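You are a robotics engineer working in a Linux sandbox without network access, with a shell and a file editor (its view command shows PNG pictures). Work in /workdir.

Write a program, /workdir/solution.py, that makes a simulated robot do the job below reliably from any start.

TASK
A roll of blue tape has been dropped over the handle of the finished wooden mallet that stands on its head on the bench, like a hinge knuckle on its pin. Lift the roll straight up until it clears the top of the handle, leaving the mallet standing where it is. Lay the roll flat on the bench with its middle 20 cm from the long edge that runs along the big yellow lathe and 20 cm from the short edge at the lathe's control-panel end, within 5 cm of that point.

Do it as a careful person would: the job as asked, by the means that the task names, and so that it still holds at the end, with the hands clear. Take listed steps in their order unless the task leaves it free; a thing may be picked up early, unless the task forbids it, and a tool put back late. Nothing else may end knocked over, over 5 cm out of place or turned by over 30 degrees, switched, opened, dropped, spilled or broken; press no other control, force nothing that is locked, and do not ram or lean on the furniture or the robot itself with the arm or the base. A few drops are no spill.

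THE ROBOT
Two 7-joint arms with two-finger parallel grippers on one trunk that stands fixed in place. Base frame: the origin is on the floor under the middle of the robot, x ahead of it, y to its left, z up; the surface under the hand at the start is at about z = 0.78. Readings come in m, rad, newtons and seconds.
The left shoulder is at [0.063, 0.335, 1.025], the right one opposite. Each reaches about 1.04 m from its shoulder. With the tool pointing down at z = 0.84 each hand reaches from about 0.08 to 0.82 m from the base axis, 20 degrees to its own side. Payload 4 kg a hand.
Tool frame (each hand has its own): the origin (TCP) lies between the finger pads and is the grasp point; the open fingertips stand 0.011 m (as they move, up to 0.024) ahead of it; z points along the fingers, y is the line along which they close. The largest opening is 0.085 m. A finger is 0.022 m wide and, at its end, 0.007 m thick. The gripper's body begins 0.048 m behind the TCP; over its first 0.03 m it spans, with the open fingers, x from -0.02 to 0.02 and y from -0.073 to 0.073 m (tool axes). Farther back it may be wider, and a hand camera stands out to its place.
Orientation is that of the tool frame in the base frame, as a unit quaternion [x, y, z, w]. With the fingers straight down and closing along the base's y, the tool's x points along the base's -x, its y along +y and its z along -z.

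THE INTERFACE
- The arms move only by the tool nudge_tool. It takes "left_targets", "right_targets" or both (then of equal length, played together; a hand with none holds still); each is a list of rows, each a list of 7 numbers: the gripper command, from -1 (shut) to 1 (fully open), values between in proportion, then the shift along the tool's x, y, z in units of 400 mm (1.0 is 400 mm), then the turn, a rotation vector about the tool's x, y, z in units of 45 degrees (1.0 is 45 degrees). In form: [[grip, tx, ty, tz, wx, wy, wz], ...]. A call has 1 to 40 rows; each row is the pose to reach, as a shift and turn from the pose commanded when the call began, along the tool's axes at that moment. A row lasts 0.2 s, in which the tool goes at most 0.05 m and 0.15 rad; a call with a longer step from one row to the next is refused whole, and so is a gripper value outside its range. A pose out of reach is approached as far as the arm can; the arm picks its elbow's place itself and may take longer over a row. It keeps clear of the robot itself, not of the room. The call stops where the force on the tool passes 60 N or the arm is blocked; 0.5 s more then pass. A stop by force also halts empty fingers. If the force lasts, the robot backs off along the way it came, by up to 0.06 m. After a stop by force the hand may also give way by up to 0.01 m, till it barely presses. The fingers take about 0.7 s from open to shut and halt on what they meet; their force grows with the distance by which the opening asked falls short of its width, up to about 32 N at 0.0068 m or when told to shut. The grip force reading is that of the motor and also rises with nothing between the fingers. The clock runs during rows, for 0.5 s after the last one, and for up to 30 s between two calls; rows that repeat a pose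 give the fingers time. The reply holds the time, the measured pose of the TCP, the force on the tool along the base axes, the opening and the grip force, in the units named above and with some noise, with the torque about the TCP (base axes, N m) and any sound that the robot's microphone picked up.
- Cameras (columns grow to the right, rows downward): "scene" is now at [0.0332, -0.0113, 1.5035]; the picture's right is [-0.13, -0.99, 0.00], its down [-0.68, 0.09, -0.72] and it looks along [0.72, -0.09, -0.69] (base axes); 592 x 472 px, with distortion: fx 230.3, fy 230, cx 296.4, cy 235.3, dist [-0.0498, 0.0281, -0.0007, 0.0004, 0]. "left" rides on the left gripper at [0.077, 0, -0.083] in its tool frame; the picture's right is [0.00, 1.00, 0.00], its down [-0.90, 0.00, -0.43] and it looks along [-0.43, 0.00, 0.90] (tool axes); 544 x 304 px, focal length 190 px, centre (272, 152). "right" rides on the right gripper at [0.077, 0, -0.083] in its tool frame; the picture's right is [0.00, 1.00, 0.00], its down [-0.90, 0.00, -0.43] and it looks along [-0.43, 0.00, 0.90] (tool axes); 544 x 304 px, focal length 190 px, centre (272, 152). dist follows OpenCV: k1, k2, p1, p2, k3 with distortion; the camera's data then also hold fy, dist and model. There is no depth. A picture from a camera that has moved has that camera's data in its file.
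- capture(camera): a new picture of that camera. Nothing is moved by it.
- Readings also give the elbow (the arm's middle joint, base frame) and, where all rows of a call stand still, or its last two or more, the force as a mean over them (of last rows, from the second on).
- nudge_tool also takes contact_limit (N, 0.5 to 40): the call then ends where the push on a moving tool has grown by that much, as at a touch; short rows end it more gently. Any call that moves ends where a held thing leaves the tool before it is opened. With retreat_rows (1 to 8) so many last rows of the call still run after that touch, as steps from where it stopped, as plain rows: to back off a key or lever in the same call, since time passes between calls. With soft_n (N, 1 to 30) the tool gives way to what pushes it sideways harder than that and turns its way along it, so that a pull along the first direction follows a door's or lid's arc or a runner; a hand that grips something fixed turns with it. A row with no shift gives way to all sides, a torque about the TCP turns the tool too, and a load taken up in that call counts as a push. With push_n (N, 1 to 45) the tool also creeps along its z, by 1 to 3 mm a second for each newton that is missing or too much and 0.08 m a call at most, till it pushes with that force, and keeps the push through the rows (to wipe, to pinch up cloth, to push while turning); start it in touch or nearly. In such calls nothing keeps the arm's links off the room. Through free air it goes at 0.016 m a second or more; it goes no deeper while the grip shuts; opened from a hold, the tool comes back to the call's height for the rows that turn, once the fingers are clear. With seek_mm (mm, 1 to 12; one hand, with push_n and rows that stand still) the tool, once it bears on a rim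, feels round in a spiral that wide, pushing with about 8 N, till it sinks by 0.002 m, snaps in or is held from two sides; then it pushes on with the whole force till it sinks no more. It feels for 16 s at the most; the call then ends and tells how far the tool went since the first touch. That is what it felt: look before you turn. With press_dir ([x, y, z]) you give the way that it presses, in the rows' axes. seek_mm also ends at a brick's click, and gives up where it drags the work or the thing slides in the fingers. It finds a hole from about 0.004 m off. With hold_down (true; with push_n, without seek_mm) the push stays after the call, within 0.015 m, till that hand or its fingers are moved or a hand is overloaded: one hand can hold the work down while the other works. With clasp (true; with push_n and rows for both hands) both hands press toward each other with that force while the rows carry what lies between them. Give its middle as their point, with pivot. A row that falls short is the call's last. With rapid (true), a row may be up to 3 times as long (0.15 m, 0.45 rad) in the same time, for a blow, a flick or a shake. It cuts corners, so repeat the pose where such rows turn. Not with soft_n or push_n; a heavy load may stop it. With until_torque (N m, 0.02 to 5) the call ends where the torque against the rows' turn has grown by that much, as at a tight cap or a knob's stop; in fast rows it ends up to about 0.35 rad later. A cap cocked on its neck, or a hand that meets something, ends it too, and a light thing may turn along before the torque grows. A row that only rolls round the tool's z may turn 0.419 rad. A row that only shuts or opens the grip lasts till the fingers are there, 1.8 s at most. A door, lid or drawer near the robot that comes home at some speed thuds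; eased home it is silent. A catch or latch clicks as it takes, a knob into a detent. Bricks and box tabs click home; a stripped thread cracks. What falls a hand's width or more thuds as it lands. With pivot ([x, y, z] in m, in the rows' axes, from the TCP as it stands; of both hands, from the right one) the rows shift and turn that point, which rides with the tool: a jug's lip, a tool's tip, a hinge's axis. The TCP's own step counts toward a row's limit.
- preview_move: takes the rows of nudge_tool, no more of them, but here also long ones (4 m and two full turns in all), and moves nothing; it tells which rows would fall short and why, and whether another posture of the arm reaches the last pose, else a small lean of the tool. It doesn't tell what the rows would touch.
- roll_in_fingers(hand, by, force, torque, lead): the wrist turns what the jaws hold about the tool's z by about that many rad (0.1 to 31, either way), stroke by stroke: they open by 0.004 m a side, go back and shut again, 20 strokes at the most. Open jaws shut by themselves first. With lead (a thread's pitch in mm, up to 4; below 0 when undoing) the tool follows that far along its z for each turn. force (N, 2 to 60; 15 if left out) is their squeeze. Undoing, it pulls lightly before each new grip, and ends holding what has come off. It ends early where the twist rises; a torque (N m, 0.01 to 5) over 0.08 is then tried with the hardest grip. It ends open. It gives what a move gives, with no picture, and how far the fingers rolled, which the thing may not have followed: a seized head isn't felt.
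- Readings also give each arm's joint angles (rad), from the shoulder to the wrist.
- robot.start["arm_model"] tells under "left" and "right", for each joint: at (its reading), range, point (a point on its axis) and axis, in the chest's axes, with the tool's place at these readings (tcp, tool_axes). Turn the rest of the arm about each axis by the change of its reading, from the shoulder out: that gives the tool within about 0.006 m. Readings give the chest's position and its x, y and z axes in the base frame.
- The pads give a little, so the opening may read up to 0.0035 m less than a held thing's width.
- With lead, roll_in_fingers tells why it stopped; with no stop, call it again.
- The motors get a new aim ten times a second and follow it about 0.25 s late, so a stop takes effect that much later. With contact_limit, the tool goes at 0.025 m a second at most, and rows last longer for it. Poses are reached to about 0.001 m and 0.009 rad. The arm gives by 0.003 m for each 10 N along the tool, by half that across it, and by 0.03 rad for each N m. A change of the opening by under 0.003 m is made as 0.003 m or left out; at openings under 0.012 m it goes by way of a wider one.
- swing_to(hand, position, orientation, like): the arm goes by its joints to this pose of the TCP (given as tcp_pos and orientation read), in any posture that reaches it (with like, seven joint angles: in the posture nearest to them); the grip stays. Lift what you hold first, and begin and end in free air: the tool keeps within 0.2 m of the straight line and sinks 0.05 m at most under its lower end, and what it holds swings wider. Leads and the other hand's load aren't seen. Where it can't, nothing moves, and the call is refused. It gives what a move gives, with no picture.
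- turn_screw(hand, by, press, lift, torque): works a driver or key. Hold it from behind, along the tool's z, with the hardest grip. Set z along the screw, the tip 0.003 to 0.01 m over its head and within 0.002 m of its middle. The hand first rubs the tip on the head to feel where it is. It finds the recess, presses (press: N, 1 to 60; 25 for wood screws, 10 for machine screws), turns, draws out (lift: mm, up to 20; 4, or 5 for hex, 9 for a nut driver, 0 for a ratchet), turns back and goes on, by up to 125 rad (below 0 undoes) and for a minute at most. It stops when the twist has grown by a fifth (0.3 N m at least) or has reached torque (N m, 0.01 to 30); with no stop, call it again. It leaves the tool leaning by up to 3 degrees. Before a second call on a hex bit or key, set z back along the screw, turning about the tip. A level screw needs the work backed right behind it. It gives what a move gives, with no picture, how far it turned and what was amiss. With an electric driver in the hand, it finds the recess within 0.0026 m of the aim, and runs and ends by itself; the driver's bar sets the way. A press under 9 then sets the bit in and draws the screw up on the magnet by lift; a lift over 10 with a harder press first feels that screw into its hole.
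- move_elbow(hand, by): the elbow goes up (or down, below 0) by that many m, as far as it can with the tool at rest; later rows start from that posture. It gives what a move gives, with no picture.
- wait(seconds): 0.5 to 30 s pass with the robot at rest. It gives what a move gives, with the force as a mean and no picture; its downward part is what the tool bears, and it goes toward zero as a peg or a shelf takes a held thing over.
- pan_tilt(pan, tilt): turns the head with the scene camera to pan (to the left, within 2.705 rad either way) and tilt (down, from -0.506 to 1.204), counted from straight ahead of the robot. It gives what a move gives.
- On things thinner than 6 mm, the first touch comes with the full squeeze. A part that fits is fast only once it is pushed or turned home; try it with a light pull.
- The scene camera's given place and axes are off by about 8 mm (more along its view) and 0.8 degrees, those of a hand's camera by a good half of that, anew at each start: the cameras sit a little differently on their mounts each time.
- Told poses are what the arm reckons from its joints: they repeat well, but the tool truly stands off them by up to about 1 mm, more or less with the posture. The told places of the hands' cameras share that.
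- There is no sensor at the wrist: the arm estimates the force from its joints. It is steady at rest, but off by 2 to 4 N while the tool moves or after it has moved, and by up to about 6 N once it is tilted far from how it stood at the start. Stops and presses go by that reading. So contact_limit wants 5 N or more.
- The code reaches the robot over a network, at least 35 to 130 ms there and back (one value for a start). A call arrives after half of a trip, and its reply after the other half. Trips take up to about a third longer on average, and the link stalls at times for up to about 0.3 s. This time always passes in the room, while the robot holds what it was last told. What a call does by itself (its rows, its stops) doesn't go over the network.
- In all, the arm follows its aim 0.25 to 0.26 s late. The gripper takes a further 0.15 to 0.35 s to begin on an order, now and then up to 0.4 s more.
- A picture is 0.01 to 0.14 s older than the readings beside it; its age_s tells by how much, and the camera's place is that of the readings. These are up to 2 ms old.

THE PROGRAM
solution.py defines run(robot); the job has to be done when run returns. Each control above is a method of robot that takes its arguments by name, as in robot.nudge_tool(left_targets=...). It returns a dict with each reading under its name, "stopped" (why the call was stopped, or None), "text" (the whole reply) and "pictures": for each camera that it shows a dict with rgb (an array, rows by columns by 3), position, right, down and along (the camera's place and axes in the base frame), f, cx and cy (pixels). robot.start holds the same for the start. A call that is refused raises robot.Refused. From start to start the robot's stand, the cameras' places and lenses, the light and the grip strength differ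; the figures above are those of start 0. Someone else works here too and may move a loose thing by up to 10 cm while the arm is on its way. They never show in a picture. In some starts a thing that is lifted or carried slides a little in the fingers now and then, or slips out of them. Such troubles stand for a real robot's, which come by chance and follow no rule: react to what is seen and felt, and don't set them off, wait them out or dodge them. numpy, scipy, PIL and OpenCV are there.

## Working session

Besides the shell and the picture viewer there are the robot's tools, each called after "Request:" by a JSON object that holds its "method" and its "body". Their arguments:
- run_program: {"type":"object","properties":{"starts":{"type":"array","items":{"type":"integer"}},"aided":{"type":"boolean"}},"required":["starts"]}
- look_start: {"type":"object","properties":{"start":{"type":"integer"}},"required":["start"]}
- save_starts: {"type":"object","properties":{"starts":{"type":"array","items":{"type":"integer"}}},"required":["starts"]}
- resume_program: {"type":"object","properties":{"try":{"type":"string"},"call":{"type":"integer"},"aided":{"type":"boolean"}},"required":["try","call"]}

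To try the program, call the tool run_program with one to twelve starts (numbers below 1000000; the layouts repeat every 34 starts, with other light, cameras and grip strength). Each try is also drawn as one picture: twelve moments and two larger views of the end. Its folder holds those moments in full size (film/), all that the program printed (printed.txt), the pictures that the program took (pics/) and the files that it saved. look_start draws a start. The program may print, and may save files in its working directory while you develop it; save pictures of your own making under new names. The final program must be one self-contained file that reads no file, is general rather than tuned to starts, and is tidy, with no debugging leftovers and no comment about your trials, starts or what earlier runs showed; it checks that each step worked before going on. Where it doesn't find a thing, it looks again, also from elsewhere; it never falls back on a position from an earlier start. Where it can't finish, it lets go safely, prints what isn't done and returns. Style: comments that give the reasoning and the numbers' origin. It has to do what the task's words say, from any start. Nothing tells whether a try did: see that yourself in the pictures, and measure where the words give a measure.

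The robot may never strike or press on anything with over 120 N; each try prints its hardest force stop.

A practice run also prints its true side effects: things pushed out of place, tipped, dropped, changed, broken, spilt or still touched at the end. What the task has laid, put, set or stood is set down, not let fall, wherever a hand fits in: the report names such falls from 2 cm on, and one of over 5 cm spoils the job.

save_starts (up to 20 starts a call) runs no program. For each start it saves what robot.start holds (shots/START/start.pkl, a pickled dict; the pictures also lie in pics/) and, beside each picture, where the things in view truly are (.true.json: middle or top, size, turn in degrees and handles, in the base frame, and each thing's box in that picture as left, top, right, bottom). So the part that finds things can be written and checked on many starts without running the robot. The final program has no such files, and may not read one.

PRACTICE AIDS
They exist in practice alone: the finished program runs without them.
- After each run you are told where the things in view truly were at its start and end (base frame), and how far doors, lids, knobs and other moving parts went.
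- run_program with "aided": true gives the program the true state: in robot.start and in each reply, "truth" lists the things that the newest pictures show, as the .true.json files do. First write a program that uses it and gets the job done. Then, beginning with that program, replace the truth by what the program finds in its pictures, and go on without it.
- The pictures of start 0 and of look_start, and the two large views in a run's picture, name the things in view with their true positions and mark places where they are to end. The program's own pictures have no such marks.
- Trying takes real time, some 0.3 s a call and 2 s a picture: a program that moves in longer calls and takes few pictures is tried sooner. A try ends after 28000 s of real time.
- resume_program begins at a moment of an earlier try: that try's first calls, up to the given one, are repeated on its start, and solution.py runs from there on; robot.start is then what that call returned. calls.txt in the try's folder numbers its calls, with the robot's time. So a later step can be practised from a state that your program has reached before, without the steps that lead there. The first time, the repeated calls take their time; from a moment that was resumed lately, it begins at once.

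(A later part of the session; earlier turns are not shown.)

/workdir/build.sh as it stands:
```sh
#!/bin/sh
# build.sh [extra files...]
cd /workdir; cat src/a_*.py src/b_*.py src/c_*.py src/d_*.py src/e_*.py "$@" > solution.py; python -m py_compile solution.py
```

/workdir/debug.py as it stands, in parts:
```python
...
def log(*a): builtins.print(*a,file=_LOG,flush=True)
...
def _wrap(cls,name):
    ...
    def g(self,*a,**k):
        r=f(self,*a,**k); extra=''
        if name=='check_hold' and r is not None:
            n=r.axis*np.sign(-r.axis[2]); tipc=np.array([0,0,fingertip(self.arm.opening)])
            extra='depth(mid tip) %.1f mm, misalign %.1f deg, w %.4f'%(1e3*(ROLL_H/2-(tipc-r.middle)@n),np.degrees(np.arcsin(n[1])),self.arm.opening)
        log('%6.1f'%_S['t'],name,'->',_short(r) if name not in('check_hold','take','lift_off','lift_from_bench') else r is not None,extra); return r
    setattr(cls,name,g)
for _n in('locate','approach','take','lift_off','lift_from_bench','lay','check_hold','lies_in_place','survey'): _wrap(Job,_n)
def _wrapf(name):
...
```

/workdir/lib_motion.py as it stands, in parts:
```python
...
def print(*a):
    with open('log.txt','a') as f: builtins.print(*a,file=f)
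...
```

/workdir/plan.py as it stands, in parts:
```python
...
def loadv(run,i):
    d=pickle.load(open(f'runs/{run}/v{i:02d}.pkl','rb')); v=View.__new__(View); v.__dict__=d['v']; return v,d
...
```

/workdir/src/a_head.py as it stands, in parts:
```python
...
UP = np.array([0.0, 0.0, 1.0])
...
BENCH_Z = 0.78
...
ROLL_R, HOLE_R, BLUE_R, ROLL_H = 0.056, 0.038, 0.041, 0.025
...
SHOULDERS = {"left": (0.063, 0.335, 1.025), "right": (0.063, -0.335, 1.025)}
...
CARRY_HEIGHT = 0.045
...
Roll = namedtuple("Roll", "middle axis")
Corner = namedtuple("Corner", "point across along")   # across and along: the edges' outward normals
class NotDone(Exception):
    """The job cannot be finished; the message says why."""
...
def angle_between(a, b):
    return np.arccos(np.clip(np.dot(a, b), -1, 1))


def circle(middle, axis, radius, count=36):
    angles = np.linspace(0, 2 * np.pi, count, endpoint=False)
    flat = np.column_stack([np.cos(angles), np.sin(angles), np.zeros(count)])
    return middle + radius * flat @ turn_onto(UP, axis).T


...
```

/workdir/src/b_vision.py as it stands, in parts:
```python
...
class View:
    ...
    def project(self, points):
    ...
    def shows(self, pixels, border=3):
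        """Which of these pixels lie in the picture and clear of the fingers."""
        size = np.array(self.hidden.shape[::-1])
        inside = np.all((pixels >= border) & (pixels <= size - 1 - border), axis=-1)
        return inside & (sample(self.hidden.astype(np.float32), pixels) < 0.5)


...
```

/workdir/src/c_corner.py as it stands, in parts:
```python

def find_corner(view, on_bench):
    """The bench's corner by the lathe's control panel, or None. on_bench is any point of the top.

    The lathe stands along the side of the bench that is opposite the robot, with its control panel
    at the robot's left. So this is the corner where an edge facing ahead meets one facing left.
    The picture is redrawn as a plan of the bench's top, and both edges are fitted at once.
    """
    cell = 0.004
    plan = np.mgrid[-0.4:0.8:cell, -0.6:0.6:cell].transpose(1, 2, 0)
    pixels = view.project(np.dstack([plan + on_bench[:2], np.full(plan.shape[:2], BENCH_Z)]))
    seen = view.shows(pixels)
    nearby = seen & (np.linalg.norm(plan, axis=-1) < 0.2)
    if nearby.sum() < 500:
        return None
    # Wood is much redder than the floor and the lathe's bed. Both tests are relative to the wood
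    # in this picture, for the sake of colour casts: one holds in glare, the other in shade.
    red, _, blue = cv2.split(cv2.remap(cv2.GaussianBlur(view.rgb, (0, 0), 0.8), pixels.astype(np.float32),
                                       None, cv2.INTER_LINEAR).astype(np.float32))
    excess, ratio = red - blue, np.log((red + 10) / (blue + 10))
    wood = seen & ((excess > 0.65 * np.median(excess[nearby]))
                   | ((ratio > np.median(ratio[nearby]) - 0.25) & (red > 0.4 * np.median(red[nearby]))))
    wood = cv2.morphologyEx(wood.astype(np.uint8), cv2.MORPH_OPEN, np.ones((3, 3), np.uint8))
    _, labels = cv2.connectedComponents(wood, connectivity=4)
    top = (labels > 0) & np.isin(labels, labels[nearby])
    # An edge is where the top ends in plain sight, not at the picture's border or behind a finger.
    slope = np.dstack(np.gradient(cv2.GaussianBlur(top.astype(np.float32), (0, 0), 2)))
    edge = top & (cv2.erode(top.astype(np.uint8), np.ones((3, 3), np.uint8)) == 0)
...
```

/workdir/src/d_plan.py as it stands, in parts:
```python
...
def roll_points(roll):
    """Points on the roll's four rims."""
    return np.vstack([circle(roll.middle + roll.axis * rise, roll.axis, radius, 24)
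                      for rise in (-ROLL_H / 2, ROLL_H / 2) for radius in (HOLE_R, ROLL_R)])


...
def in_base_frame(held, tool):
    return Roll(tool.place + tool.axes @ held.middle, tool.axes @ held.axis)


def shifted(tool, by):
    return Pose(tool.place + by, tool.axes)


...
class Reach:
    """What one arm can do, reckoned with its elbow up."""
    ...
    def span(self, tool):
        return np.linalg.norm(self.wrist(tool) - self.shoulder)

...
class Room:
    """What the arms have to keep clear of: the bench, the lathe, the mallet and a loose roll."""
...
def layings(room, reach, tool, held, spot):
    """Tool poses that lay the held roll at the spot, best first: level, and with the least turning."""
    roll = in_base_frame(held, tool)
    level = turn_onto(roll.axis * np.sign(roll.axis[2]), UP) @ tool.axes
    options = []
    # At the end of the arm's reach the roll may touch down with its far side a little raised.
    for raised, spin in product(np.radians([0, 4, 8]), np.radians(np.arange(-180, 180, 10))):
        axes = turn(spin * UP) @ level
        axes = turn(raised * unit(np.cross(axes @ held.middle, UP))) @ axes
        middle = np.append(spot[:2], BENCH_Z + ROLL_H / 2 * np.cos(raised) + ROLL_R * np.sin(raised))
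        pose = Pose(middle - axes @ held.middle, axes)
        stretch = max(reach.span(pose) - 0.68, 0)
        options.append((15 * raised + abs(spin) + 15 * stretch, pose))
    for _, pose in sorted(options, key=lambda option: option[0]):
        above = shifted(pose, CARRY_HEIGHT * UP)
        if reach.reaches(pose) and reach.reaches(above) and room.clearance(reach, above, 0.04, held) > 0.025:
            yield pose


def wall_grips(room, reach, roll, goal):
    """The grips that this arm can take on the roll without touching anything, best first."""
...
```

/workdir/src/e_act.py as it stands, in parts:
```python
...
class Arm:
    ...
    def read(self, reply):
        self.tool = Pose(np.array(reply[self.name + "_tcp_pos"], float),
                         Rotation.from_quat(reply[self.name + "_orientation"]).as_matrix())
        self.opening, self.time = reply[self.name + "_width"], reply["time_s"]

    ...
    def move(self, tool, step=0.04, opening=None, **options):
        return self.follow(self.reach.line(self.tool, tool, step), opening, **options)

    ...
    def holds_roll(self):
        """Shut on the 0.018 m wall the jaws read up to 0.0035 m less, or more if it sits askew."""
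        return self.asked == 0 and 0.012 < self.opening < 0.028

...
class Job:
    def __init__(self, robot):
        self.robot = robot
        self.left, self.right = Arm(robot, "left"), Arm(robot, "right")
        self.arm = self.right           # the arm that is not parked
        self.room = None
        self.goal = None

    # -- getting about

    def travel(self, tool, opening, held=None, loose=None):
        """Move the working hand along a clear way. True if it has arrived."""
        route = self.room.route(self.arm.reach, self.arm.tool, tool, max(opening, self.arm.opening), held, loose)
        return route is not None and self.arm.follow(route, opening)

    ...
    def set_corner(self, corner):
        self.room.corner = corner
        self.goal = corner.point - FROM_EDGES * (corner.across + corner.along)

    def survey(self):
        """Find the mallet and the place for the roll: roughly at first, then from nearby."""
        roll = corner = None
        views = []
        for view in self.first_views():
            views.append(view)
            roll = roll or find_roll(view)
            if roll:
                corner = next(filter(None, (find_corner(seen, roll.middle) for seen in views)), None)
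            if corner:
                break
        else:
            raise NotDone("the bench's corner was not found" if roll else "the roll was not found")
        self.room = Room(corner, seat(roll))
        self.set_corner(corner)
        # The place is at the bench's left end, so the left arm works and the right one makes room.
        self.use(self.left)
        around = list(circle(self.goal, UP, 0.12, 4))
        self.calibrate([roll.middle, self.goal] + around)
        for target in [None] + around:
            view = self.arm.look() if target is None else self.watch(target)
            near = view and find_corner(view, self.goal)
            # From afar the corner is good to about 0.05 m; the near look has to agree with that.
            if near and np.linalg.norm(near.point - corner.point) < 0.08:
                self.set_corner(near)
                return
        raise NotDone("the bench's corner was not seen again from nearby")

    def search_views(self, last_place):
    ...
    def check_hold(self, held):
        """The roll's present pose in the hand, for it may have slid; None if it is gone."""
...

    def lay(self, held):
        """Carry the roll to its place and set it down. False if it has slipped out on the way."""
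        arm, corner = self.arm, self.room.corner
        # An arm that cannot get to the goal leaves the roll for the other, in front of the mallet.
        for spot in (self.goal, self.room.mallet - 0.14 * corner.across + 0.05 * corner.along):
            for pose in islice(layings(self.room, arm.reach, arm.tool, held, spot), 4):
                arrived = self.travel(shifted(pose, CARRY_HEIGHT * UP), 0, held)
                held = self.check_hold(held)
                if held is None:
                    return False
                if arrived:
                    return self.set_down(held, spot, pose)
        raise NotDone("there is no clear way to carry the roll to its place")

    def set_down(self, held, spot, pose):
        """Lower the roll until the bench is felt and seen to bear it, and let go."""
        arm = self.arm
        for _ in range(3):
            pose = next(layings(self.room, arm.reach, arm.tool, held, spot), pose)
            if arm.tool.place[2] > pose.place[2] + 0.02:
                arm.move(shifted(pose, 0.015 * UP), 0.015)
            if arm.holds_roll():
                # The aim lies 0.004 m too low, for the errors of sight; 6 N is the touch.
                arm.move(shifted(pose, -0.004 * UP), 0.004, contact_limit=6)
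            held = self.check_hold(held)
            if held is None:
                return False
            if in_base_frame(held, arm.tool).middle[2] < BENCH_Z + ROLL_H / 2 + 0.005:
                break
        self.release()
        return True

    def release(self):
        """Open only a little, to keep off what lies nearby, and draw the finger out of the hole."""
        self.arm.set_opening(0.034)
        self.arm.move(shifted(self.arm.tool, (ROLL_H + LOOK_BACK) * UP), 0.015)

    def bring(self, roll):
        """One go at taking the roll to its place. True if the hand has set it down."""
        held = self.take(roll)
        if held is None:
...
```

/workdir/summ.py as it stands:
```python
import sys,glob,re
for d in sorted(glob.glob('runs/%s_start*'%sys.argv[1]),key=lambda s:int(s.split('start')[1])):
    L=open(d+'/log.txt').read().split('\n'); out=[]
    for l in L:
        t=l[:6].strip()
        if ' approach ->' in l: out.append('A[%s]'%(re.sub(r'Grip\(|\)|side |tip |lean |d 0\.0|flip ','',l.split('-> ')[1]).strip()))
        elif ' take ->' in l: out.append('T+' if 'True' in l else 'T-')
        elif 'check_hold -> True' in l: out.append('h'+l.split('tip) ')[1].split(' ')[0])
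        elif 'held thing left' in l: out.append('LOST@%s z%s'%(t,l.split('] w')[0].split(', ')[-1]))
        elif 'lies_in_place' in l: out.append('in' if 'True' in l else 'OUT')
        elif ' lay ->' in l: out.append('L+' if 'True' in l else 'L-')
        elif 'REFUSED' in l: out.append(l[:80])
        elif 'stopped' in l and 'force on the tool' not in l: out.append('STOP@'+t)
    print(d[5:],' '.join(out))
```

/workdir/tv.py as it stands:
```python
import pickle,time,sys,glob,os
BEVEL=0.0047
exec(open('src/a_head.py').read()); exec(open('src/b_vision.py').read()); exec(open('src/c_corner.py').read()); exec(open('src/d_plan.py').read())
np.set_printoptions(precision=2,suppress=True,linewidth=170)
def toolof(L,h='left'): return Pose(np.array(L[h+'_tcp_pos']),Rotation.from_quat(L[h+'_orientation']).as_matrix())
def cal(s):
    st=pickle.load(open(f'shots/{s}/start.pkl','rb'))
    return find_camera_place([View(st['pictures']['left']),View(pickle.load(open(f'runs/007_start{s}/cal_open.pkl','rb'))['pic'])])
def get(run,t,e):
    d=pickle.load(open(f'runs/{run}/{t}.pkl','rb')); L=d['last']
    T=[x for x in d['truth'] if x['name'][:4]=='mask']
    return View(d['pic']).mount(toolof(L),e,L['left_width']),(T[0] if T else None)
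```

```bash
cd /workdir; python summ.py 013
```

```text
013_start5 A[-140 22 -20 15 0] T+ LOST@32.8 z1.05 A[81 22 20 15 0] T+ h13.9 h13.9 h13.9 L+ in OUT A[-120 0 -35 22 0] T+ h16.8 h17.0 h16.9 L+ in in in
013_start13 A[-140 22 -20 15 0] T+ h11.2 h11.6 h11.6 L+ in OUT A[-120 0 -35 22 0] T+ h17.6 h17.7 h17.9 L+ in in in
013_start14 A[-140 22 -20 15 0] T+ h10.1 h10.4 h11.2 L+ in OUT A[80 0 20 18 0] T+ h14.3 LOST@61.2 z0.8584 L- A[-120 0 -20 18 0] T+ h14.0 h14.1 h14.3 L+ in in in
013_start15 A[-140 22 -20 15 0] T+ h12.0 h12.1 h12.2 L+ in in in in
013_start16 A[-160 22 -20 15 0] T+ h12.6 h12.5 h12.5 L+ in in in in
013_start17 A[-140 22 -20 15 0] T+ h9.7 h9.7 h9.5 L+ in OUT A[-120 0 -35 22 0] T+ h16.3 LOST@57.4 z0.8554 L- A[-120 0 -35 22 0] T+ h15.8 h15.8 h11.4 L+ in in in
013_start18 A[-140 22 -20 15 0] T+ h6.7 h6.3 h6.2 L+ in in in
013_start19 A[-140 22 -20 15 0] T+ h11.1 h11.2 h10.7 L+ in OUT A[-120 0 -35 22 0] T+ h15.5 h15.4 h15.5 L+ in in in OUT A[80 0 20 18 0] T+ h15.8 h15.9 h15.9 L+ in in in
013_start20 A[-140 22 -20 15 0] T+ h10.8 h11.4 h11.5 L+ in in in
013_start21 A[-140 22 -20 15 0] T+ h9.6 h10.4 h10.2 L+ in in in
013_start22 A[-140 22 -20 15 0] T+ h9.9 h10.0 h9.8 L+ OUT A[-120 0 -35 22 0] T+ h14.5 h14.5 h14.6 L+ in in in
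013_start23 A[-140 22 -20 15 0] T+ h11.6 h12.1 h13.6 h13.6 h13.4 L+ in in in
```

```bash
cd /workdir; cat plan.py; python plan.py 013_start13:2 013_start14:2 013_start22:2 013_start15:2; grep -n "find_roll" runs/013_start13/log.txt | cut -c1-120 | head -20
```

```text
import sys,pickle
from tv import *
def loadv(run,i):
    d=pickle.load(open(f'runs/{run}/v{i:02d}.pkl','rb')); v=View.__new__(View); v.__dict__=d['v']; return v,d
def planview(v,goal,half=0.2,cell=0.001,z=0.783):
    g=np.mgrid[half:-half:-cell,half:-half:-cell].transpose(1,2,0)
    px=v.project(np.dstack([g+goal[:2],np.full(g.shape[:2],z)]))
    return cv2.remap(v.rgb,px.astype('f4'),None,cv2.INTER_CUBIC)
if __name__=='__main__':
    ims=[]
    for a in sys.argv[1:]:
        run,i=a.split(':'); v,d=loadv(run,int(i)); goal=np.array(d['truth']['turn']['top'])+[.04,.42,0]
        im=planview(v,goal)[...,::-1].copy()
        for r in(56,38): cv2.circle(im,(200,200),r,(255,0,0),1)
        cv2.putText(im,a,(4,16),0,0.55,(0,0,255),2); ims.append(im)
    while len(ims)%4: ims.append(ims[0]*0)
    cv2.imwrite('pics/z0.png',np.vstack([np.hstack(ims[i:i+4]) for i in range(0,len(ims),4)]))
1:   0.0     find_roll #0 None  0.25s
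2:   0.0     find_roll #0 Roll([ 0.5766 -0.0636  0.9132] tilt 1.5)  0.08s
12:  16.1     find_roll #4 Roll([ 0.5774 -0.0703  0.9097] tilt 3.8) err [-2.6 -0.3 -0.3] true tilt 0 mallet [0.58, -0.07
16:  22.8     find_roll #5 Roll([ 0.5802 -0.0689  0.9089] tilt 0.9) err [ 0.2  1.1 -1.1] true tilt 0 mallet [0.58, -0.07
18:  24.2     find_roll #6 Roll([ 0.5794 -0.0686  0.9085] tilt 0.5) err [-0.6  1.4 -1.5] true tilt 0 mallet [0.58, -0.07
24:  31.2     find_roll #7 Roll([ 0.5751 -0.0679  1.1209] tilt 20.3) err [-0.9  1.1 -2.1] true tilt 20 mallet [0.58, -0.
28:  35.7     find_roll #8 Roll([ 0.7953 -0.0232  0.8386] tilt 0.5) err [-1.7 -0.2 -1.4] true tilt 0 mallet [0.58, -0.07
32:  38.7     find_roll #9 Roll([ 0.7958 -0.0245  0.793 ] tilt 1.7) err [-1.2 -0.5 -2. ] true tilt 2 mallet [0.58, -0.07
37:  43.8     find_roll #10 Roll([ 0.8023 -0.0098  0.7909] tilt 1.3) err [-1.7 -0.8 -6.1] true tilt 5 mallet [0.58, -0.0
40:  46.5     find_roll #11 Roll([0.82   0.0135 0.7902] tilt 1.3) err [-1.   0.5 -5.8] true tilt 4 mallet [0.58, -0.07, 
43:  46.5     find_roll #12 Roll([0.8211 0.0149 0.7946] tilt 4.7) err [-0.9 -0.1  0.6] true tilt 2 mallet [0.58, -0.07, 
47:  48.9     find_roll #13 Roll([0.8274 0.028  0.7923] tilt 2.4) err [-1.6 -0.  -2.7] true tilt 3 mallet [0.58, -0.07, 
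49:  50.4     find_roll #14 Roll([0.8369 0.0334 0.7953] tilt 4.9) err [-0.1  0.4  1.3] true tilt 1 mallet [0.58, -0.07, 
51:  51.7     find_roll #15 Roll([0.8431 0.0377 0.7919] tilt 1.5) err [-1.9 -0.3 -5.1] true tilt 4 mallet [0.58, -0.07, 
56:  58.8     find_roll #16 Roll([0.8444 0.0417 0.8369] tilt 1.0) err [-0.6 -0.3 -2.1] true tilt 1 mallet [0.58, -0.07, 
60:  61.0     find_roll #17 Roll([ 0.7937 -0.0236  0.836 ] tilt 0.6) err [-1.3  0.4 -2. ] true tilt 1 mallet [0.58, -0.0
64:  64.5     find_roll #18 Roll([ 0.7949 -0.0236  0.7914] tilt 0.2) err [-1.1  0.4 -1.6] true tilt 0 mallet [0.58, -0.0
69:  68.5     find_roll #19 Roll([ 0.7951 -0.0237  0.7913] tilt 0.7) err [-0.9  0.3 -1.7] true tilt 0 mallet [0.58, -0.0
72:  71.3     find_roll #20 Roll([ 0.7952 -0.0238  0.7911] tilt 0.7) err [-0.8  0.2 -1.9] true tilt 0 mallet [0.58, -0.0
75:  74.0     find_roll #21 Roll([ 0.7951 -0.0237  0.7912] tilt 0.6) err [-0.9  0.3 -1.8] true tilt 0 mallet [0.58, -0.0
```

View /workdir/pics/z0.png

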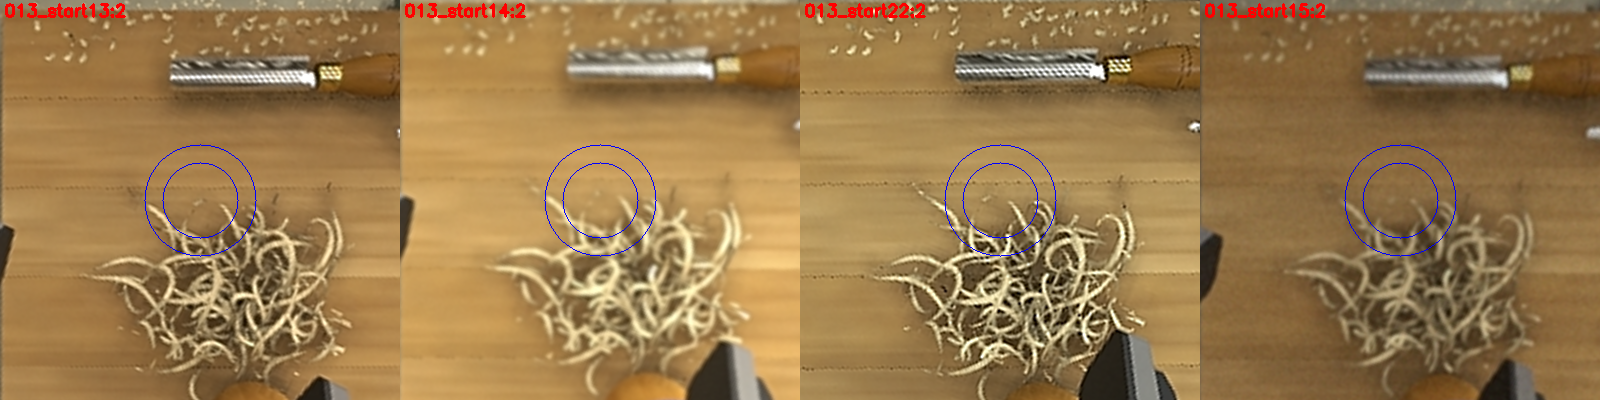

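```bash
cd /workdir; cat > t10.py <<'E'
from plan import *
def clutter_map(view, goal, cell=0.002, half=0.16):
    plan = np.mgrid[-half:half:cell, -half:half:cell].transpose(1, 2, 0)
    pixels = view.project(np.dstack([plan + goal[:2], np.full(plan.shape[:2], BENCH_Z)]))
    picture = cv2.remap(cv2.GaussianBlur(view.rgb, (0, 0), 0.8), pixels.astype(np.float32), None, cv2.INTER_LINEAR)
    blue = np.ascontiguousarray(picture[..., 2])
    wood = cv2.medianBlur(blue, 41).astype(np.float32)
    clutter = (abs(np.log((blue + 10.0) / (wood + 10))) > 0.2) | ~view.shows(pixels)
    size = 2 * round((ROLL_R + 0.004) / cell) + 1
    disc = cv2.getStructuringElement(cv2.MORPH_ELLIPSE, (size, size)).astype(np.float32)
    return plan, picture, clutter, cv2.filter2D(clutter.astype(np.float32), -1, disc / disc.sum())
ims=[]
for s in (5,13,14,15,16,17,18,19,20,21,22,23):
    v,d=loadv(f'013_start{s}',3); goal=np.array(d['truth']['turn']['top'])+[.04,.42,0] if 'turn' in d['truth'] else None
    plan,pic,cl,share=clutter_map(v,goal); dist=np.linalg.norm(plan,axis=-1)
    cost=share+0.5*dist+(dist>0.09); i=np.unravel_index(cost.argmin(),cost.shape)
    print(s,goal,plan[i]*1e3,share[i].round(3),share[80,80].round(3))
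    im=pic[...,::-1].copy(); im[cl]=(im[cl]*0.5+(0,0,127)).astype('u1'); cv2.circle(im,(int(i[1]),int(i[0])),28,(255,0,0),1)
    ims.append(cv2.resize(im[::-1,::-1],None,fx=1.6,fy=1.6))
cv2.imwrite('pics/z0.png',np.vstack([np.hstack(ims[i:i+6]) for i in (0,6)]))
mx,my=0.58,-0.07
goal=np.array([mx+0.22,my+0.045,0.78]); corner=Corner(goal+(0.2,0.2,0),np.array([1.,0,0]),np.array([0,1.,0])); room=Room(corner,np.array([mx,my,0.8745])); reach=Reach(SHOULDERS['left'])
g=next(wall_grips(room,reach,Roll(np.array([mx,my,0.91]),UP),goal))
for dx in (0,0.02,0.04,0.05,0.06):
    row=[]
    for dy in (0,0.02,0.04,0.06,0.08):
        p=next(layings(room,reach,g.tool,g.held,goal+(dx,dy,0)),None)
        row.append('%4.0f %.3f'%(np.degrees(angle_between(in_base_frame(g.held,p).axis,UP)),reach.span(p)) if p else '   none   ')
    print(dx,*row,sep=' | ')
E
python t10.py
```

```text
5 [ 0.8  -0.03  0.78] [38.  0.] 0.013 0.19
13 [ 0.8  -0.03  0.78] [38.  2.] 0.007 0.177
14 [0.75 0.02 0.78] [36. -2.] 0.009 0.159
15 [0.8  0.02 0.78] [42.  2.] 0.007 0.184
16 [ 0.75 -0.03  0.78] [38. -2.] 0.007 0.185
17 [ 0.8  -0.03  0.78] [38.  2.] 0.009 0.185
18 [0.75 0.02 0.78] [40.  8.] 0.01 0.196
19 [0.8  0.02 0.78] [38.  2.] 0.009 0.191
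20 [ 0.8  -0.03  0.78] [36. -2.] 0.008 0.154
21 [0.75 0.02 0.78] [38.  6.] 0.009 0.201
22 [0.8  0.02 0.78] [38.  8.] 0.009 0.199
23 [ 0.8  -0.03  0.78] [38.  2.] 0.005 0.17
0 |    0 0.703 |    0 0.695 |    0 0.687 |    0 0.679 |    0 0.672
0.02 |    4 0.709 |    0 0.713 |    0 0.705 |    0 0.698 |    0 0.691
0.04 |    8 0.712 |    8 0.707 |    4 0.711 |    4 0.703 |    0 0.710
0.05 |    none    |    8 0.713 |    8 0.707 |    4 0.712 |    4 0.705
0.06 |    none    |    none    |    8 0.714 |    8 0.709 |    4 0.715
```

View /workdir/pics/z0.png

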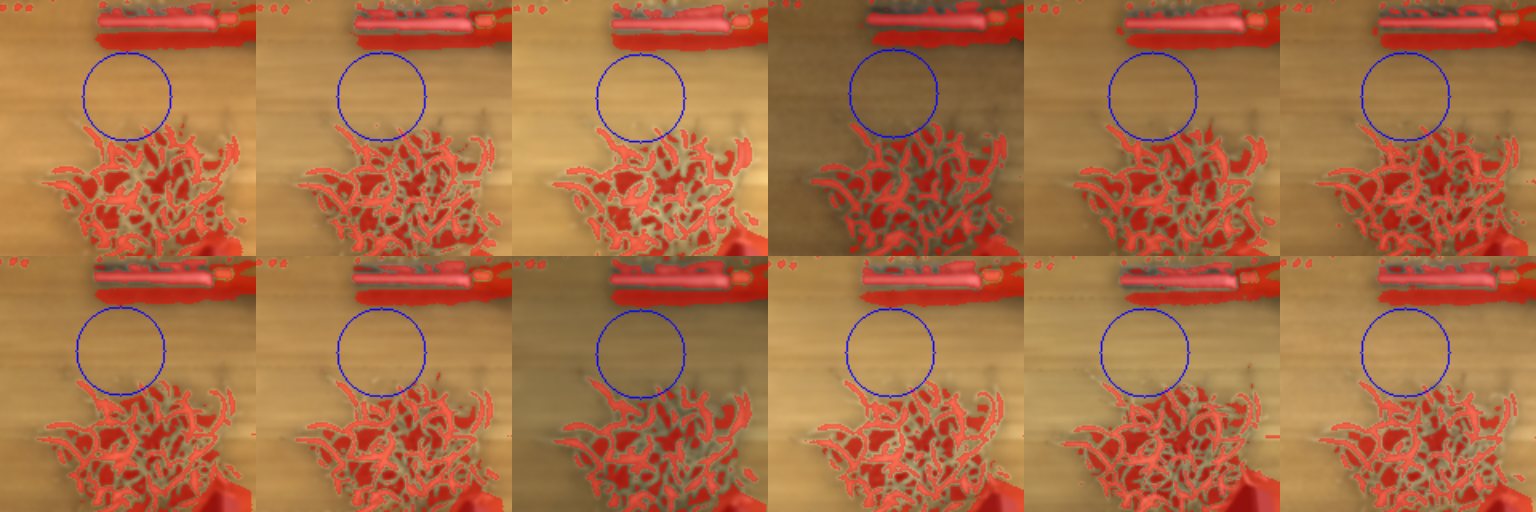

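```bash
cd /workdir; python - <<'E'
def sub(p,a,b):
    s=open(p).read(); assert s.count(a)==1,(p,a,s.count(a)); open(p,'w').write(s.replace(a,b))
c='src/c_corner.py'; d='src/d_plan.py'; e='src/e_act.py'
sub(c,'''

def find_corner(view, on_bench):''','''

def plan_view(view, middle, offsets):
    """The bench's top redrawn from above, at a grid of offsets from middle, and what of it is seen."""
    pixels = view.project(np.dstack([offsets + middle[:2], np.full(offsets.shape[:2], BENCH_Z)]))
    smooth = cv2.GaussianBlur(view.rgb, (0, 0), 0.8)
    return cv2.remap(smooth, pixels.astype(np.float32), None, cv2.INTER_LINEAR), view.shows(pixels)


def find_corner(view, on_bench):''')
sub(c,'''    pixels = view.project(np.dstack([plan + on_bench[:2], np.full(plan.shape[:2], BENCH_Z)]))
    seen = view.shows(pixels)
''','''    picture, seen = plan_view(view, on_bench, plan)
''')
sub(c,'''    red, _, blue = cv2.split(cv2.remap(cv2.GaussianBlur(view.rgb, (0, 0), 0.8), pixels.astype(np.float32),
                                       None, cv2.INTER_LINEAR).astype(np.float32))
''','''    red, _, blue = cv2.split(picture.astype(np.float32))
''')
s=open(c).read()
s+='''

def find_bare_spots(view, goal):
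    """Places up to 0.08 m from the goal where the roll would come down on bare wood, best first."""
    cell = 0.002
    plan = np.mgrid[-0.16:0.16:cell, -0.16:0.16:cell].transpose(1, 2, 0)
    picture, seen = plan_view(view, goal, plan)
    # Shavings, tools and their shadows differ from the wood round them most in blue; grain, by under a fifth.
    blue = np.ascontiguousarray(picture[..., 2])
    clutter = ~seen | (abs(np.log((blue + 10.0) / (cv2.medianBlur(blue, 41) + 10.0))) > 0.2)
    footprint = cv2.getStructuringElement(cv2.MORPH_ELLIPSE, (2 * round(ROLL_R / cell) + 7,) * 2).astype(float)
    covered = cv2.filter2D(clutter.astype(float), -1, footprint / footprint.sum())[::4, ::4].ravel()
    offsets = plan[::4, ::4].reshape(-1, 2)
    distances = np.linalg.norm(offsets, axis=1)
    # A hundredth less of the footprint covered is worth 0.025 m of sliding.
    best = np.argsort(covered + 0.4 * distances + (distances > 0.08))[:8]
    return [goal + np.append(offset, 0) for offset in offsets[best]]
'''
open(c,'w').write(s)
sub(d,"np.radians([0, 4, 8]), np.radians(np.arange(-180, 180, 10))","np.radians([0, 4, 8, 12]), np.radians(np.arange(-180, 180, 10))")
sub(e,'''        self.goal = None
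''','''        self.goal = None
        self.landings = []              # bare spots near the goal
''')
sub(e,'''                self.set_corner(near)
                return
''','''                self.set_corner(near)
                self.landings = find_bare_spots(view, self.goal)
                return
''')
s=open(e).read(); i=s.index('    def lay(self, held):'); j=s.index('    def release(self):')
s=s[:i]+'''    def lay(self, held):
        """Carry the roll to its place and set it down. False if it has slipped out on the way."""
        arm, corner = self.arm, self.room.corner
        # An arm that cannot get to the goal leaves the roll for the other, in front of the mallet.
        handover = self.room.mallet - 0.14 * corner.across + 0.05 * corner.along
        for landing, spot in [(bare, self.goal) for bare in self.landings + [self.goal]] + [(handover, handover)]:
            for pose in islice(layings(self.room, arm.reach, arm.tool, held, landing), 2):
                arrived = self.travel(shifted(pose, CARRY_HEIGHT * UP), 0, held)
                held = self.check_hold(held)
                if held is None:
                    return False
                if arrived:
                    return self.set_down(held, landing, spot)
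        raise NotDone("there is no clear way to carry the roll to its place")

    def touch_down(self, held, spot):
        """Lower the roll until the bench is felt and seen to bear it. Gives its pose in the hand, or None."""
        arm = self.arm
        for _ in range(3):
            height = in_base_frame(held, arm.tool).middle[2] - BENCH_Z - ROLL_H / 2
            pose = next(layings(self.room, arm.reach, arm.tool, held, spot), shifted(arm.tool, -height * UP))
            if arm.tool.place[2] > pose.place[2] + 0.02:
                arm.move(shifted(pose, 0.015 * UP), 0.015)
            if arm.holds_roll():
                # The aim lies 0.004 m too low, for the errors of sight; 6 N is the touch.
                arm.move(shifted(pose, -0.004 * UP), 0.004, contact_limit=6)
            held = self.check_hold(held)
            if held is None or roll_points(in_base_frame(held, arm.tool))[:, 2].min() < BENCH_Z + 0.002:
                break
        return held

    def set_down(self, held, landing, spot):
        """A roll put on shavings does not lie still, so it lands on bare wood and slides them aside."""
        arm = self.arm
        held = self.touch_down(held, landing)
        if held is None:
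            return False
        way = (spot - in_base_frame(held, arm.tool).middle) * (1, 1, 0)
        if np.linalg.norm(way) > 0.01:
            arm.move(shifted(arm.tool, way), 0.006)
            held = self.check_hold(held)
            if held is not None:
                self.touch_down(held, spot)
        self.release()
        return True

'''+s[j:]
open(e,'w').write(s)
E
python - <<'E'
s=open('/workdir/debug.py').read()
s=s.replace("extra='depth(mid tip)","extra='low %.1f '%(1e3*(roll_points(in_base_frame(r,self.arm.tool))[:,2].min()-BENCH_Z))+'depth(mid tip)")
s=s.replace("'lies_in_place','survey')","'lies_in_place','survey','stays_in_place')")
s+='''
_fb=find_bare_spots
def find_bare_spots(v,g):
    r=_fb(v,g); log('landings',[((x-g)[:2]*1e3).round().tolist() for x in r]); return r
'''
open('/workdir/debug.py','w').write(s)
E
./build.sh debug.py
```

```text
(no output)
```

Request:
{"method": "run_program", "body": {"starts": [13,14,17,19,22,15], "aided": true}}

```text
start 13: the program ran to its end; ended at 56 s after 36 calls; force stops 0; side effects: none; picture: runs/014_start13/film.png
truly, at the start (base frame, m): masking tape middle [0.58, -0.07, 0.91], turned -90.0 degrees; turning bench top [0.76, -0.445, 0.78], turned -90.0 degrees; finished carving mallet middle [0.58, -0.07, 0.92], turned -90.0 degrees
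truly, at the end (base frame, m): masking tape middle [0.794, -0.023, 0.792], turned -100.0 degrees; turning bench top [0.76, -0.445, 0.78], turned -90.0 degrees; finished carving mallet middle [0.58, -0.07, 0.92], turned -90.0 degrees; tool rest lock lever middle [1.034, -0.1, 0.981], turned to 0.0 degrees (shut 0.0, open 90.0); tool rest middle [1.106, -0.097, 1.098], turned to 0.0 degrees (shut -25.0, open 25.0); tool rest post middle [1.093, -0.1, 0.993], slid to -0.0 (shut -0.024, open 0.025); stop button middle [1.084, 0.232, 1.085], slid to -0.0 (shut 0.0, open 0.004); banjo lock lever middle [1.023, -0.19, 0.895], turned to -0.0 degrees (shut 0.0, open 50.0); start button middle [1.084, 0.285, 1.085], slid to -0.0 (shut 0.0, open 0.004)
truly, parts that move: tool rest lock lever turns from 0 (shut) to 90 (open) degrees: 0 at the start, 0 to 0 on the way, 0 at the end; tool rest turns from -25 (shut) to 25 (open) degrees: 0 at the start, 0 to 0 on the way, 0 at the end; tool rest post slides from -24 (shut) to 25 (open) mm: -0 at the start, -0 to -0 on the way, -0 at the end; direction knob turns from -30 (shut) to 30 (open) degrees: -30 at the start, -30 to -30 on the way, -30 at the end; stop button slides from 0 (shut) to 4 (open) mm: -0 at the start, -0 to -0 on the way, -0 at the end; banjo lock lever turns from 0 (shut) to 50 (open) degrees: -0 at the start, -0 to -0 on the way, -0 at the end; start button slides from 0 (shut) to 4 (open) mm: -0 at the start, -0 to -0 on the way, -0 at the end; caliper leg turns from 0 (shut) to 45 (open) degrees: 0 at the start, 0 to 0 on the way, 0 at the end
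The roll lies flat at its place.

start 14: the program ran to its end; ended at 54 s after 36 calls; force stops 0; side effects: none; picture: runs/014_start14/film.png
truly, at the start (base frame, m): masking tape middle [0.53, -0.02, 0.91], turned -90.0 degrees; turning bench top [0.71, -0.395, 0.78], turned -90.0 degrees; finished carving mallet middle [0.53, -0.02, 0.92], turned -90.0 degrees
truly, at the end (base frame, m): masking tape middle [0.744, 0.029, 0.793], turned -95.0 degrees; turning bench top [0.71, -0.395, 0.78], turned -90.0 degrees; finished carving mallet middle [0.53, -0.02, 0.92], turned -90.0 degrees; tool rest lock lever middle [0.984, -0.05, 0.981], turned to 0.0 degrees (shut 0.0, open 90.0); tool rest middle [1.056, -0.047, 1.098], turned to 0.0 degrees (shut -25.0, open 25.0); tool rest post middle [1.043, -0.05, 0.993], slid to -0.0 (shut -0.024, open 0.025); direction knob middle [1.018, 0.292, 1.187], turned to -30.0 degrees (shut -30.0, open 30.0); stop button middle [1.034, 0.282, 1.085], slid to -0.0 (shut 0.0, open 0.004); banjo lock lever middle [0.973, -0.14, 0.895], turned to -0.0 degrees (shut 0.0, open 50.0); coarse sanding block middle [0.53, -0.49, 0.795], turned -94.0 degrees
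truly, parts that move: tool rest lock lever turns from 0 (shut) to 90 (open) degrees: 0 at the start, 0 to 0 on the way, 0 at the end; tool rest turns from -25 (shut) to 25 (open) degrees: 0 at the start, 0 to 0 on the way, 0 at the end; tool rest post slides from -24 (shut) to 25 (open) mm: -0 at the start, -0 to -0 on the way, -0 at the end; banjo lock lever turns from 0 (shut) to 50 (open) degrees: -0 at the start, -0 to -0 on the way, -0 at the end; caliper leg turns from 0 (shut) to 45 (open) degrees: 0 at the start, 0 to 0 on the way, 0 at the end; left bench drawer slides from 0 (shut) to 340 (open) mm: 0 at the start, 0 to 0 on the way, 0 at the end; belt cover hand nut turns from 0 (shut) to 360 (open) degrees: 0 at the start, 0 to 0 on the way, 0 at the end; tool rest banjo slides from -30 (shut) to 70 (open) mm: -0 at the start, -0 to -0 on the way, -0 at the end
The roll lies flat at its place.

start 17: the program ran to its end; ended at 56 s after 38 calls; force stops 0; side effects: none; picture: runs/014_start17/film.png
truly, at the start (base frame, m): masking tape middle [0.58, -0.07, 0.91], turned -90.0 degrees; turning bench top [0.76, -0.445, 0.78], turned -90.0 degrees; finished carving mallet middle [0.58, -0.07, 0.92], turned -90.0 degrees
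truly, at the end (base frame, m): masking tape middle [0.798, -0.02, 0.792], turned -108.0 degrees; turning bench top [0.76, -0.445, 0.78], turned -90.0 degrees; finished carving mallet middle [0.58, -0.07, 0.92], turned -90.0 degrees; tool rest lock lever middle [1.034, -0.1, 0.981], turned to 0.0 degrees (shut 0.0, open 90.0); tool rest middle [1.106, -0.097, 1.098], turned to 0.0 degrees (shut -25.0, open 25.0); tool rest post middle [1.093, -0.1, 0.993], slid to -0.0 (shut -0.024, open 0.025); direction knob middle [1.068, 0.242, 1.187], turned to -30.0 degrees (shut -30.0, open 30.0); stop button middle [1.084, 0.232, 1.085], slid to -0.0 (shut 0.0, open 0.004); banjo lock lever middle [1.023, -0.19, 0.895], turned to -0.0 degrees (shut 0.0, open 50.0); start button middle [1.084, 0.285, 1.085], slid to -0.0 (shut 0.0, open 0.004)
truly, parts that move: tool rest lock lever turns from 0 (shut) to 90 (open) degrees: 0 at the start, 0 to 0 on the way, 0 at the end; tool rest turns from -25 (shut) to 25 (open) degrees: 0 at the start, 0 to 0 on the way, 0 at the end; tool rest post slides from -24 (shut) to 25 (open) mm: -0 at the start, -0 to -0 on the way, -0 at the end; direction knob turns from -30 (shut) to 30 (open) degrees: -30 at the start, -30 to -30 on the way, -30 at the end; banjo lock lever turns from 0 (shut) to 50 (open) degrees: -0 at the start, -0 to -0 on the way, -0 at the end; caliper leg turns from 0 (shut) to 45 (open) degrees: 0 at the start, 0 to 0 on the way, 0 at the end; left bench drawer slides from 0 (shut) to 340 (open) mm: 0 at the start, 0 to 0 on the way, 0 at the end; tool rest banjo slides from -30 (shut) to 70 (open) mm: -0 at the start, -0 to -0 on the way, -0 at the end
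The roll lies flat at its place.

start 19: the program ran to its end; ended at 53 s after 36 calls; force stops 0; side effects: none; picture: runs/014_start19/film.png
truly, at the start (base frame, m): masking tape middle [0.58, -0.02, 0.91], turned -90.0 degrees; turning bench top [0.76, -0.395, 0.78], turned -90.0 degrees; finished carving mallet middle [0.58, -0.02, 0.92], turned -90.0 degrees
truly, at the end (base frame, m): masking tape middle [0.799, 0.03, 0.793], turned -91.0 degrees; turning bench top [0.76, -0.395, 0.78], turned -90.0 degrees; finished carving mallet middle [0.58, -0.02, 0.92], turned -90.0 degrees; tool rest lock lever middle [1.034, -0.05, 0.981], turned to 0.0 degrees (shut 0.0, open 90.0); tool rest middle [1.106, -0.047, 1.098], turned to 0.0 degrees (shut -25.0, open 25.0); tool rest post middle [1.093, -0.05, 0.993], slid to -0.0 (shut -0.024, open 0.025); direction knob middle [1.068, 0.292, 1.187], turned to -30.0 degrees (shut -30.0, open 30.0); stop button middle [1.084, 0.282, 1.085], slid to -0.0 (shut 0.0, open 0.004); banjo lock lever middle [1.023, -0.14, 0.895], turned to -0.0 degrees (shut 0.0, open 50.0)
truly, parts that move: tool rest lock lever turns from 0 (shut) to 90 (open) degrees: 0 at the start, 0 to 0 on the way, 0 at the end; tool rest turns from -25 (shut) to 25 (open) degrees: 0 at the start, 0 to 0 on the way, 0 at the end; tool rest post slides from -24 (shut) to 25 (open) mm: -0 at the start, -0 to -0 on the way, -0 at the end; direction knob turns from -30 (shut) to 30 (open) degrees: -30 at the start, -30 to -30 on the way, -30 at the end; banjo lock lever turns from 0 (shut) to 50 (open) degrees: -0 at the start, -0 to -0 on the way, -0 at the end; stop button slides from 0 (shut) to 4 (open) mm: -0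 at the start, -0 to -0 on the way, -0 at the end; caliper leg turns from 0 (shut) to 45 (open) degrees: 0 at the start, 0 to 0 on the way, 0 at the end; left bench drawer slides from 0 (shut) to 340 (open) mm: 0 at the start, 0 to 0 on the way, 0 at the end
The roll lies flat at its place.

start 22: the program ran to its end; ended at 64 s after 48 calls; force stops 0; side effects: none; picture: runs/014_start22/film.png
truly, at the start (base frame, m): masking tape middle [0.58, -0.02, 0.91], turned -90.0 degrees; turning bench top [0.76, -0.395, 0.78], turned -90.0 degrees; finished carving mallet middle [0.58, -0.02, 0.92], turned -90.0 degrees
truly, at the end (base frame, m): masking tape middle [0.792, 0.03, 0.792], turned -88.0 degrees; turning bench top [0.76, -0.395, 0.78], turned -90.0 degrees; finished carving mallet middle [0.58, -0.02, 0.92], turned -90.0 degrees; tool rest lock lever middle [1.034, -0.05, 0.981], turned to 0.0 degrees (shut 0.0, open 90.0); tool rest middle [1.106, -0.047, 1.098], turned to 0.0 degrees (shut -25.0, open 25.0); tool rest post middle [1.093, -0.05, 0.993], slid to -0.0 (shut -0.024, open 0.025); direction knob middle [1.068, 0.292, 1.187], turned to -30.0 degrees (shut -30.0, open 30.0); stop button middle [1.084, 0.282, 1.085], slid to -0.0 (shut 0.0, open 0.004); banjo lock lever middle [1.023, -0.14, 0.895], turned to -0.0 degrees (shut 0.0, open 50.0)
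truly, parts that move: tool rest lock lever turns from 0 (shut) to 90 (open) degrees: 0 at the start, 0 to 0 on the way, 0 at the end; tool rest turns from -25 (shut) to 25 (open) degrees: 0 at the start, 0 to 0 on the way, 0 at the end; tool rest post slides from -24 (shut) to 25 (open) mm: -0 at the start, -0 to -0 on the way, -0 at the end; direction knob turns from -30 (shut) to 30 (open) degrees: -30 at the start, -30 to -30 on the way, -30 at the end; stop button slides from 0 (shut) to 4 (open) mm: -0 at the start, -0 to -0 on the way, -0 at the end; banjo lock lever turns from 0 (shut) to 50 (open) degrees: -0 at the start, -0 to -0 on the way, -0 at the end; start button slides from 0 (shut) to 4 (open) mm: -0 at the start, -0 to -0 on the way, -0 at the end; belt cover hand nut turns from 0 (shut) to 360 (open) degrees: 0 at the start, 0 to 0 on the way, 0 at the end
The roll has slipped from the fingers; looking for it.
The roll lies flat at its place.

start 15: the program ran to its end; ended at 54 s after 36 calls; force stops 0; side effects: none; picture: runs/014_start15/film.png
truly, at the start (base frame, m): masking tape middle [0.58, -0.02, 0.91], turned -90.0 degrees; turning bench top [0.76, -0.395, 0.78], turned -90.0 degrees; finished carving mallet middle [0.58, -0.02, 0.92], turned -90.0 degrees
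truly, at the end (base frame, m): masking tape middle [0.797, 0.029, 0.792], turned -90.0 degrees; turning bench top [0.76, -0.395, 0.78], turned -90.0 degrees; finished carving mallet middle [0.58, -0.02, 0.92], turned -90.0 degrees; tool rest lock lever middle [1.034, -0.05, 0.981], turned to 0.0 degrees (shut 0.0, open 90.0); tool rest middle [1.106, -0.047, 1.098], turned to 0.0 degrees (shut -25.0, open 25.0); tool rest post middle [1.093, -0.05, 0.993], slid to -0.0 (shut -0.024, open 0.025); stop button middle [1.084, 0.282, 1.085], slid to -0.0 (shut 0.0, open 0.004); banjo lock lever middle [1.023, -0.14, 0.895], turned to -0.0 degrees (shut 0.0, open 50.0)
truly, parts that move: tool rest lock lever turns from 0 (shut) to 90 (open) degrees: 0 at the start, 0 to 0 on the way, 0 at the end; tool rest turns from -25 (shut) to 25 (open) degrees: 0 at the start, 0 to 0 on the way, 0 at the end; tool rest post slides from -24 (shut) to 25 (open) mm: -0 at the start, -0 to -0 on the way, -0 at the end; banjo lock lever turns from 0 (shut) to 50 (open) degrees: -0 at the start, -0 to -0 on the way, -0 at the end; caliper leg turns from 0 (shut) to 45 (open) degrees: 0 at the start, 0 to 0 on the way, 0 at the end; left bench drawer slides from 0 (shut) to 340 (open) mm: 0 at the start, 0 to 0 on the way, 0 at the end; tool rest banjo slides from -30 (shut) to 70 (open) mm: -0 at the start, -0 to -0 on the way, -0 at the end; belt cover hand nut turns from 0 (shut) to 360 (open) degrees: 0 at the start, 0 to 0 on the way, 0 at the end
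The roll lies flat at its place.
```

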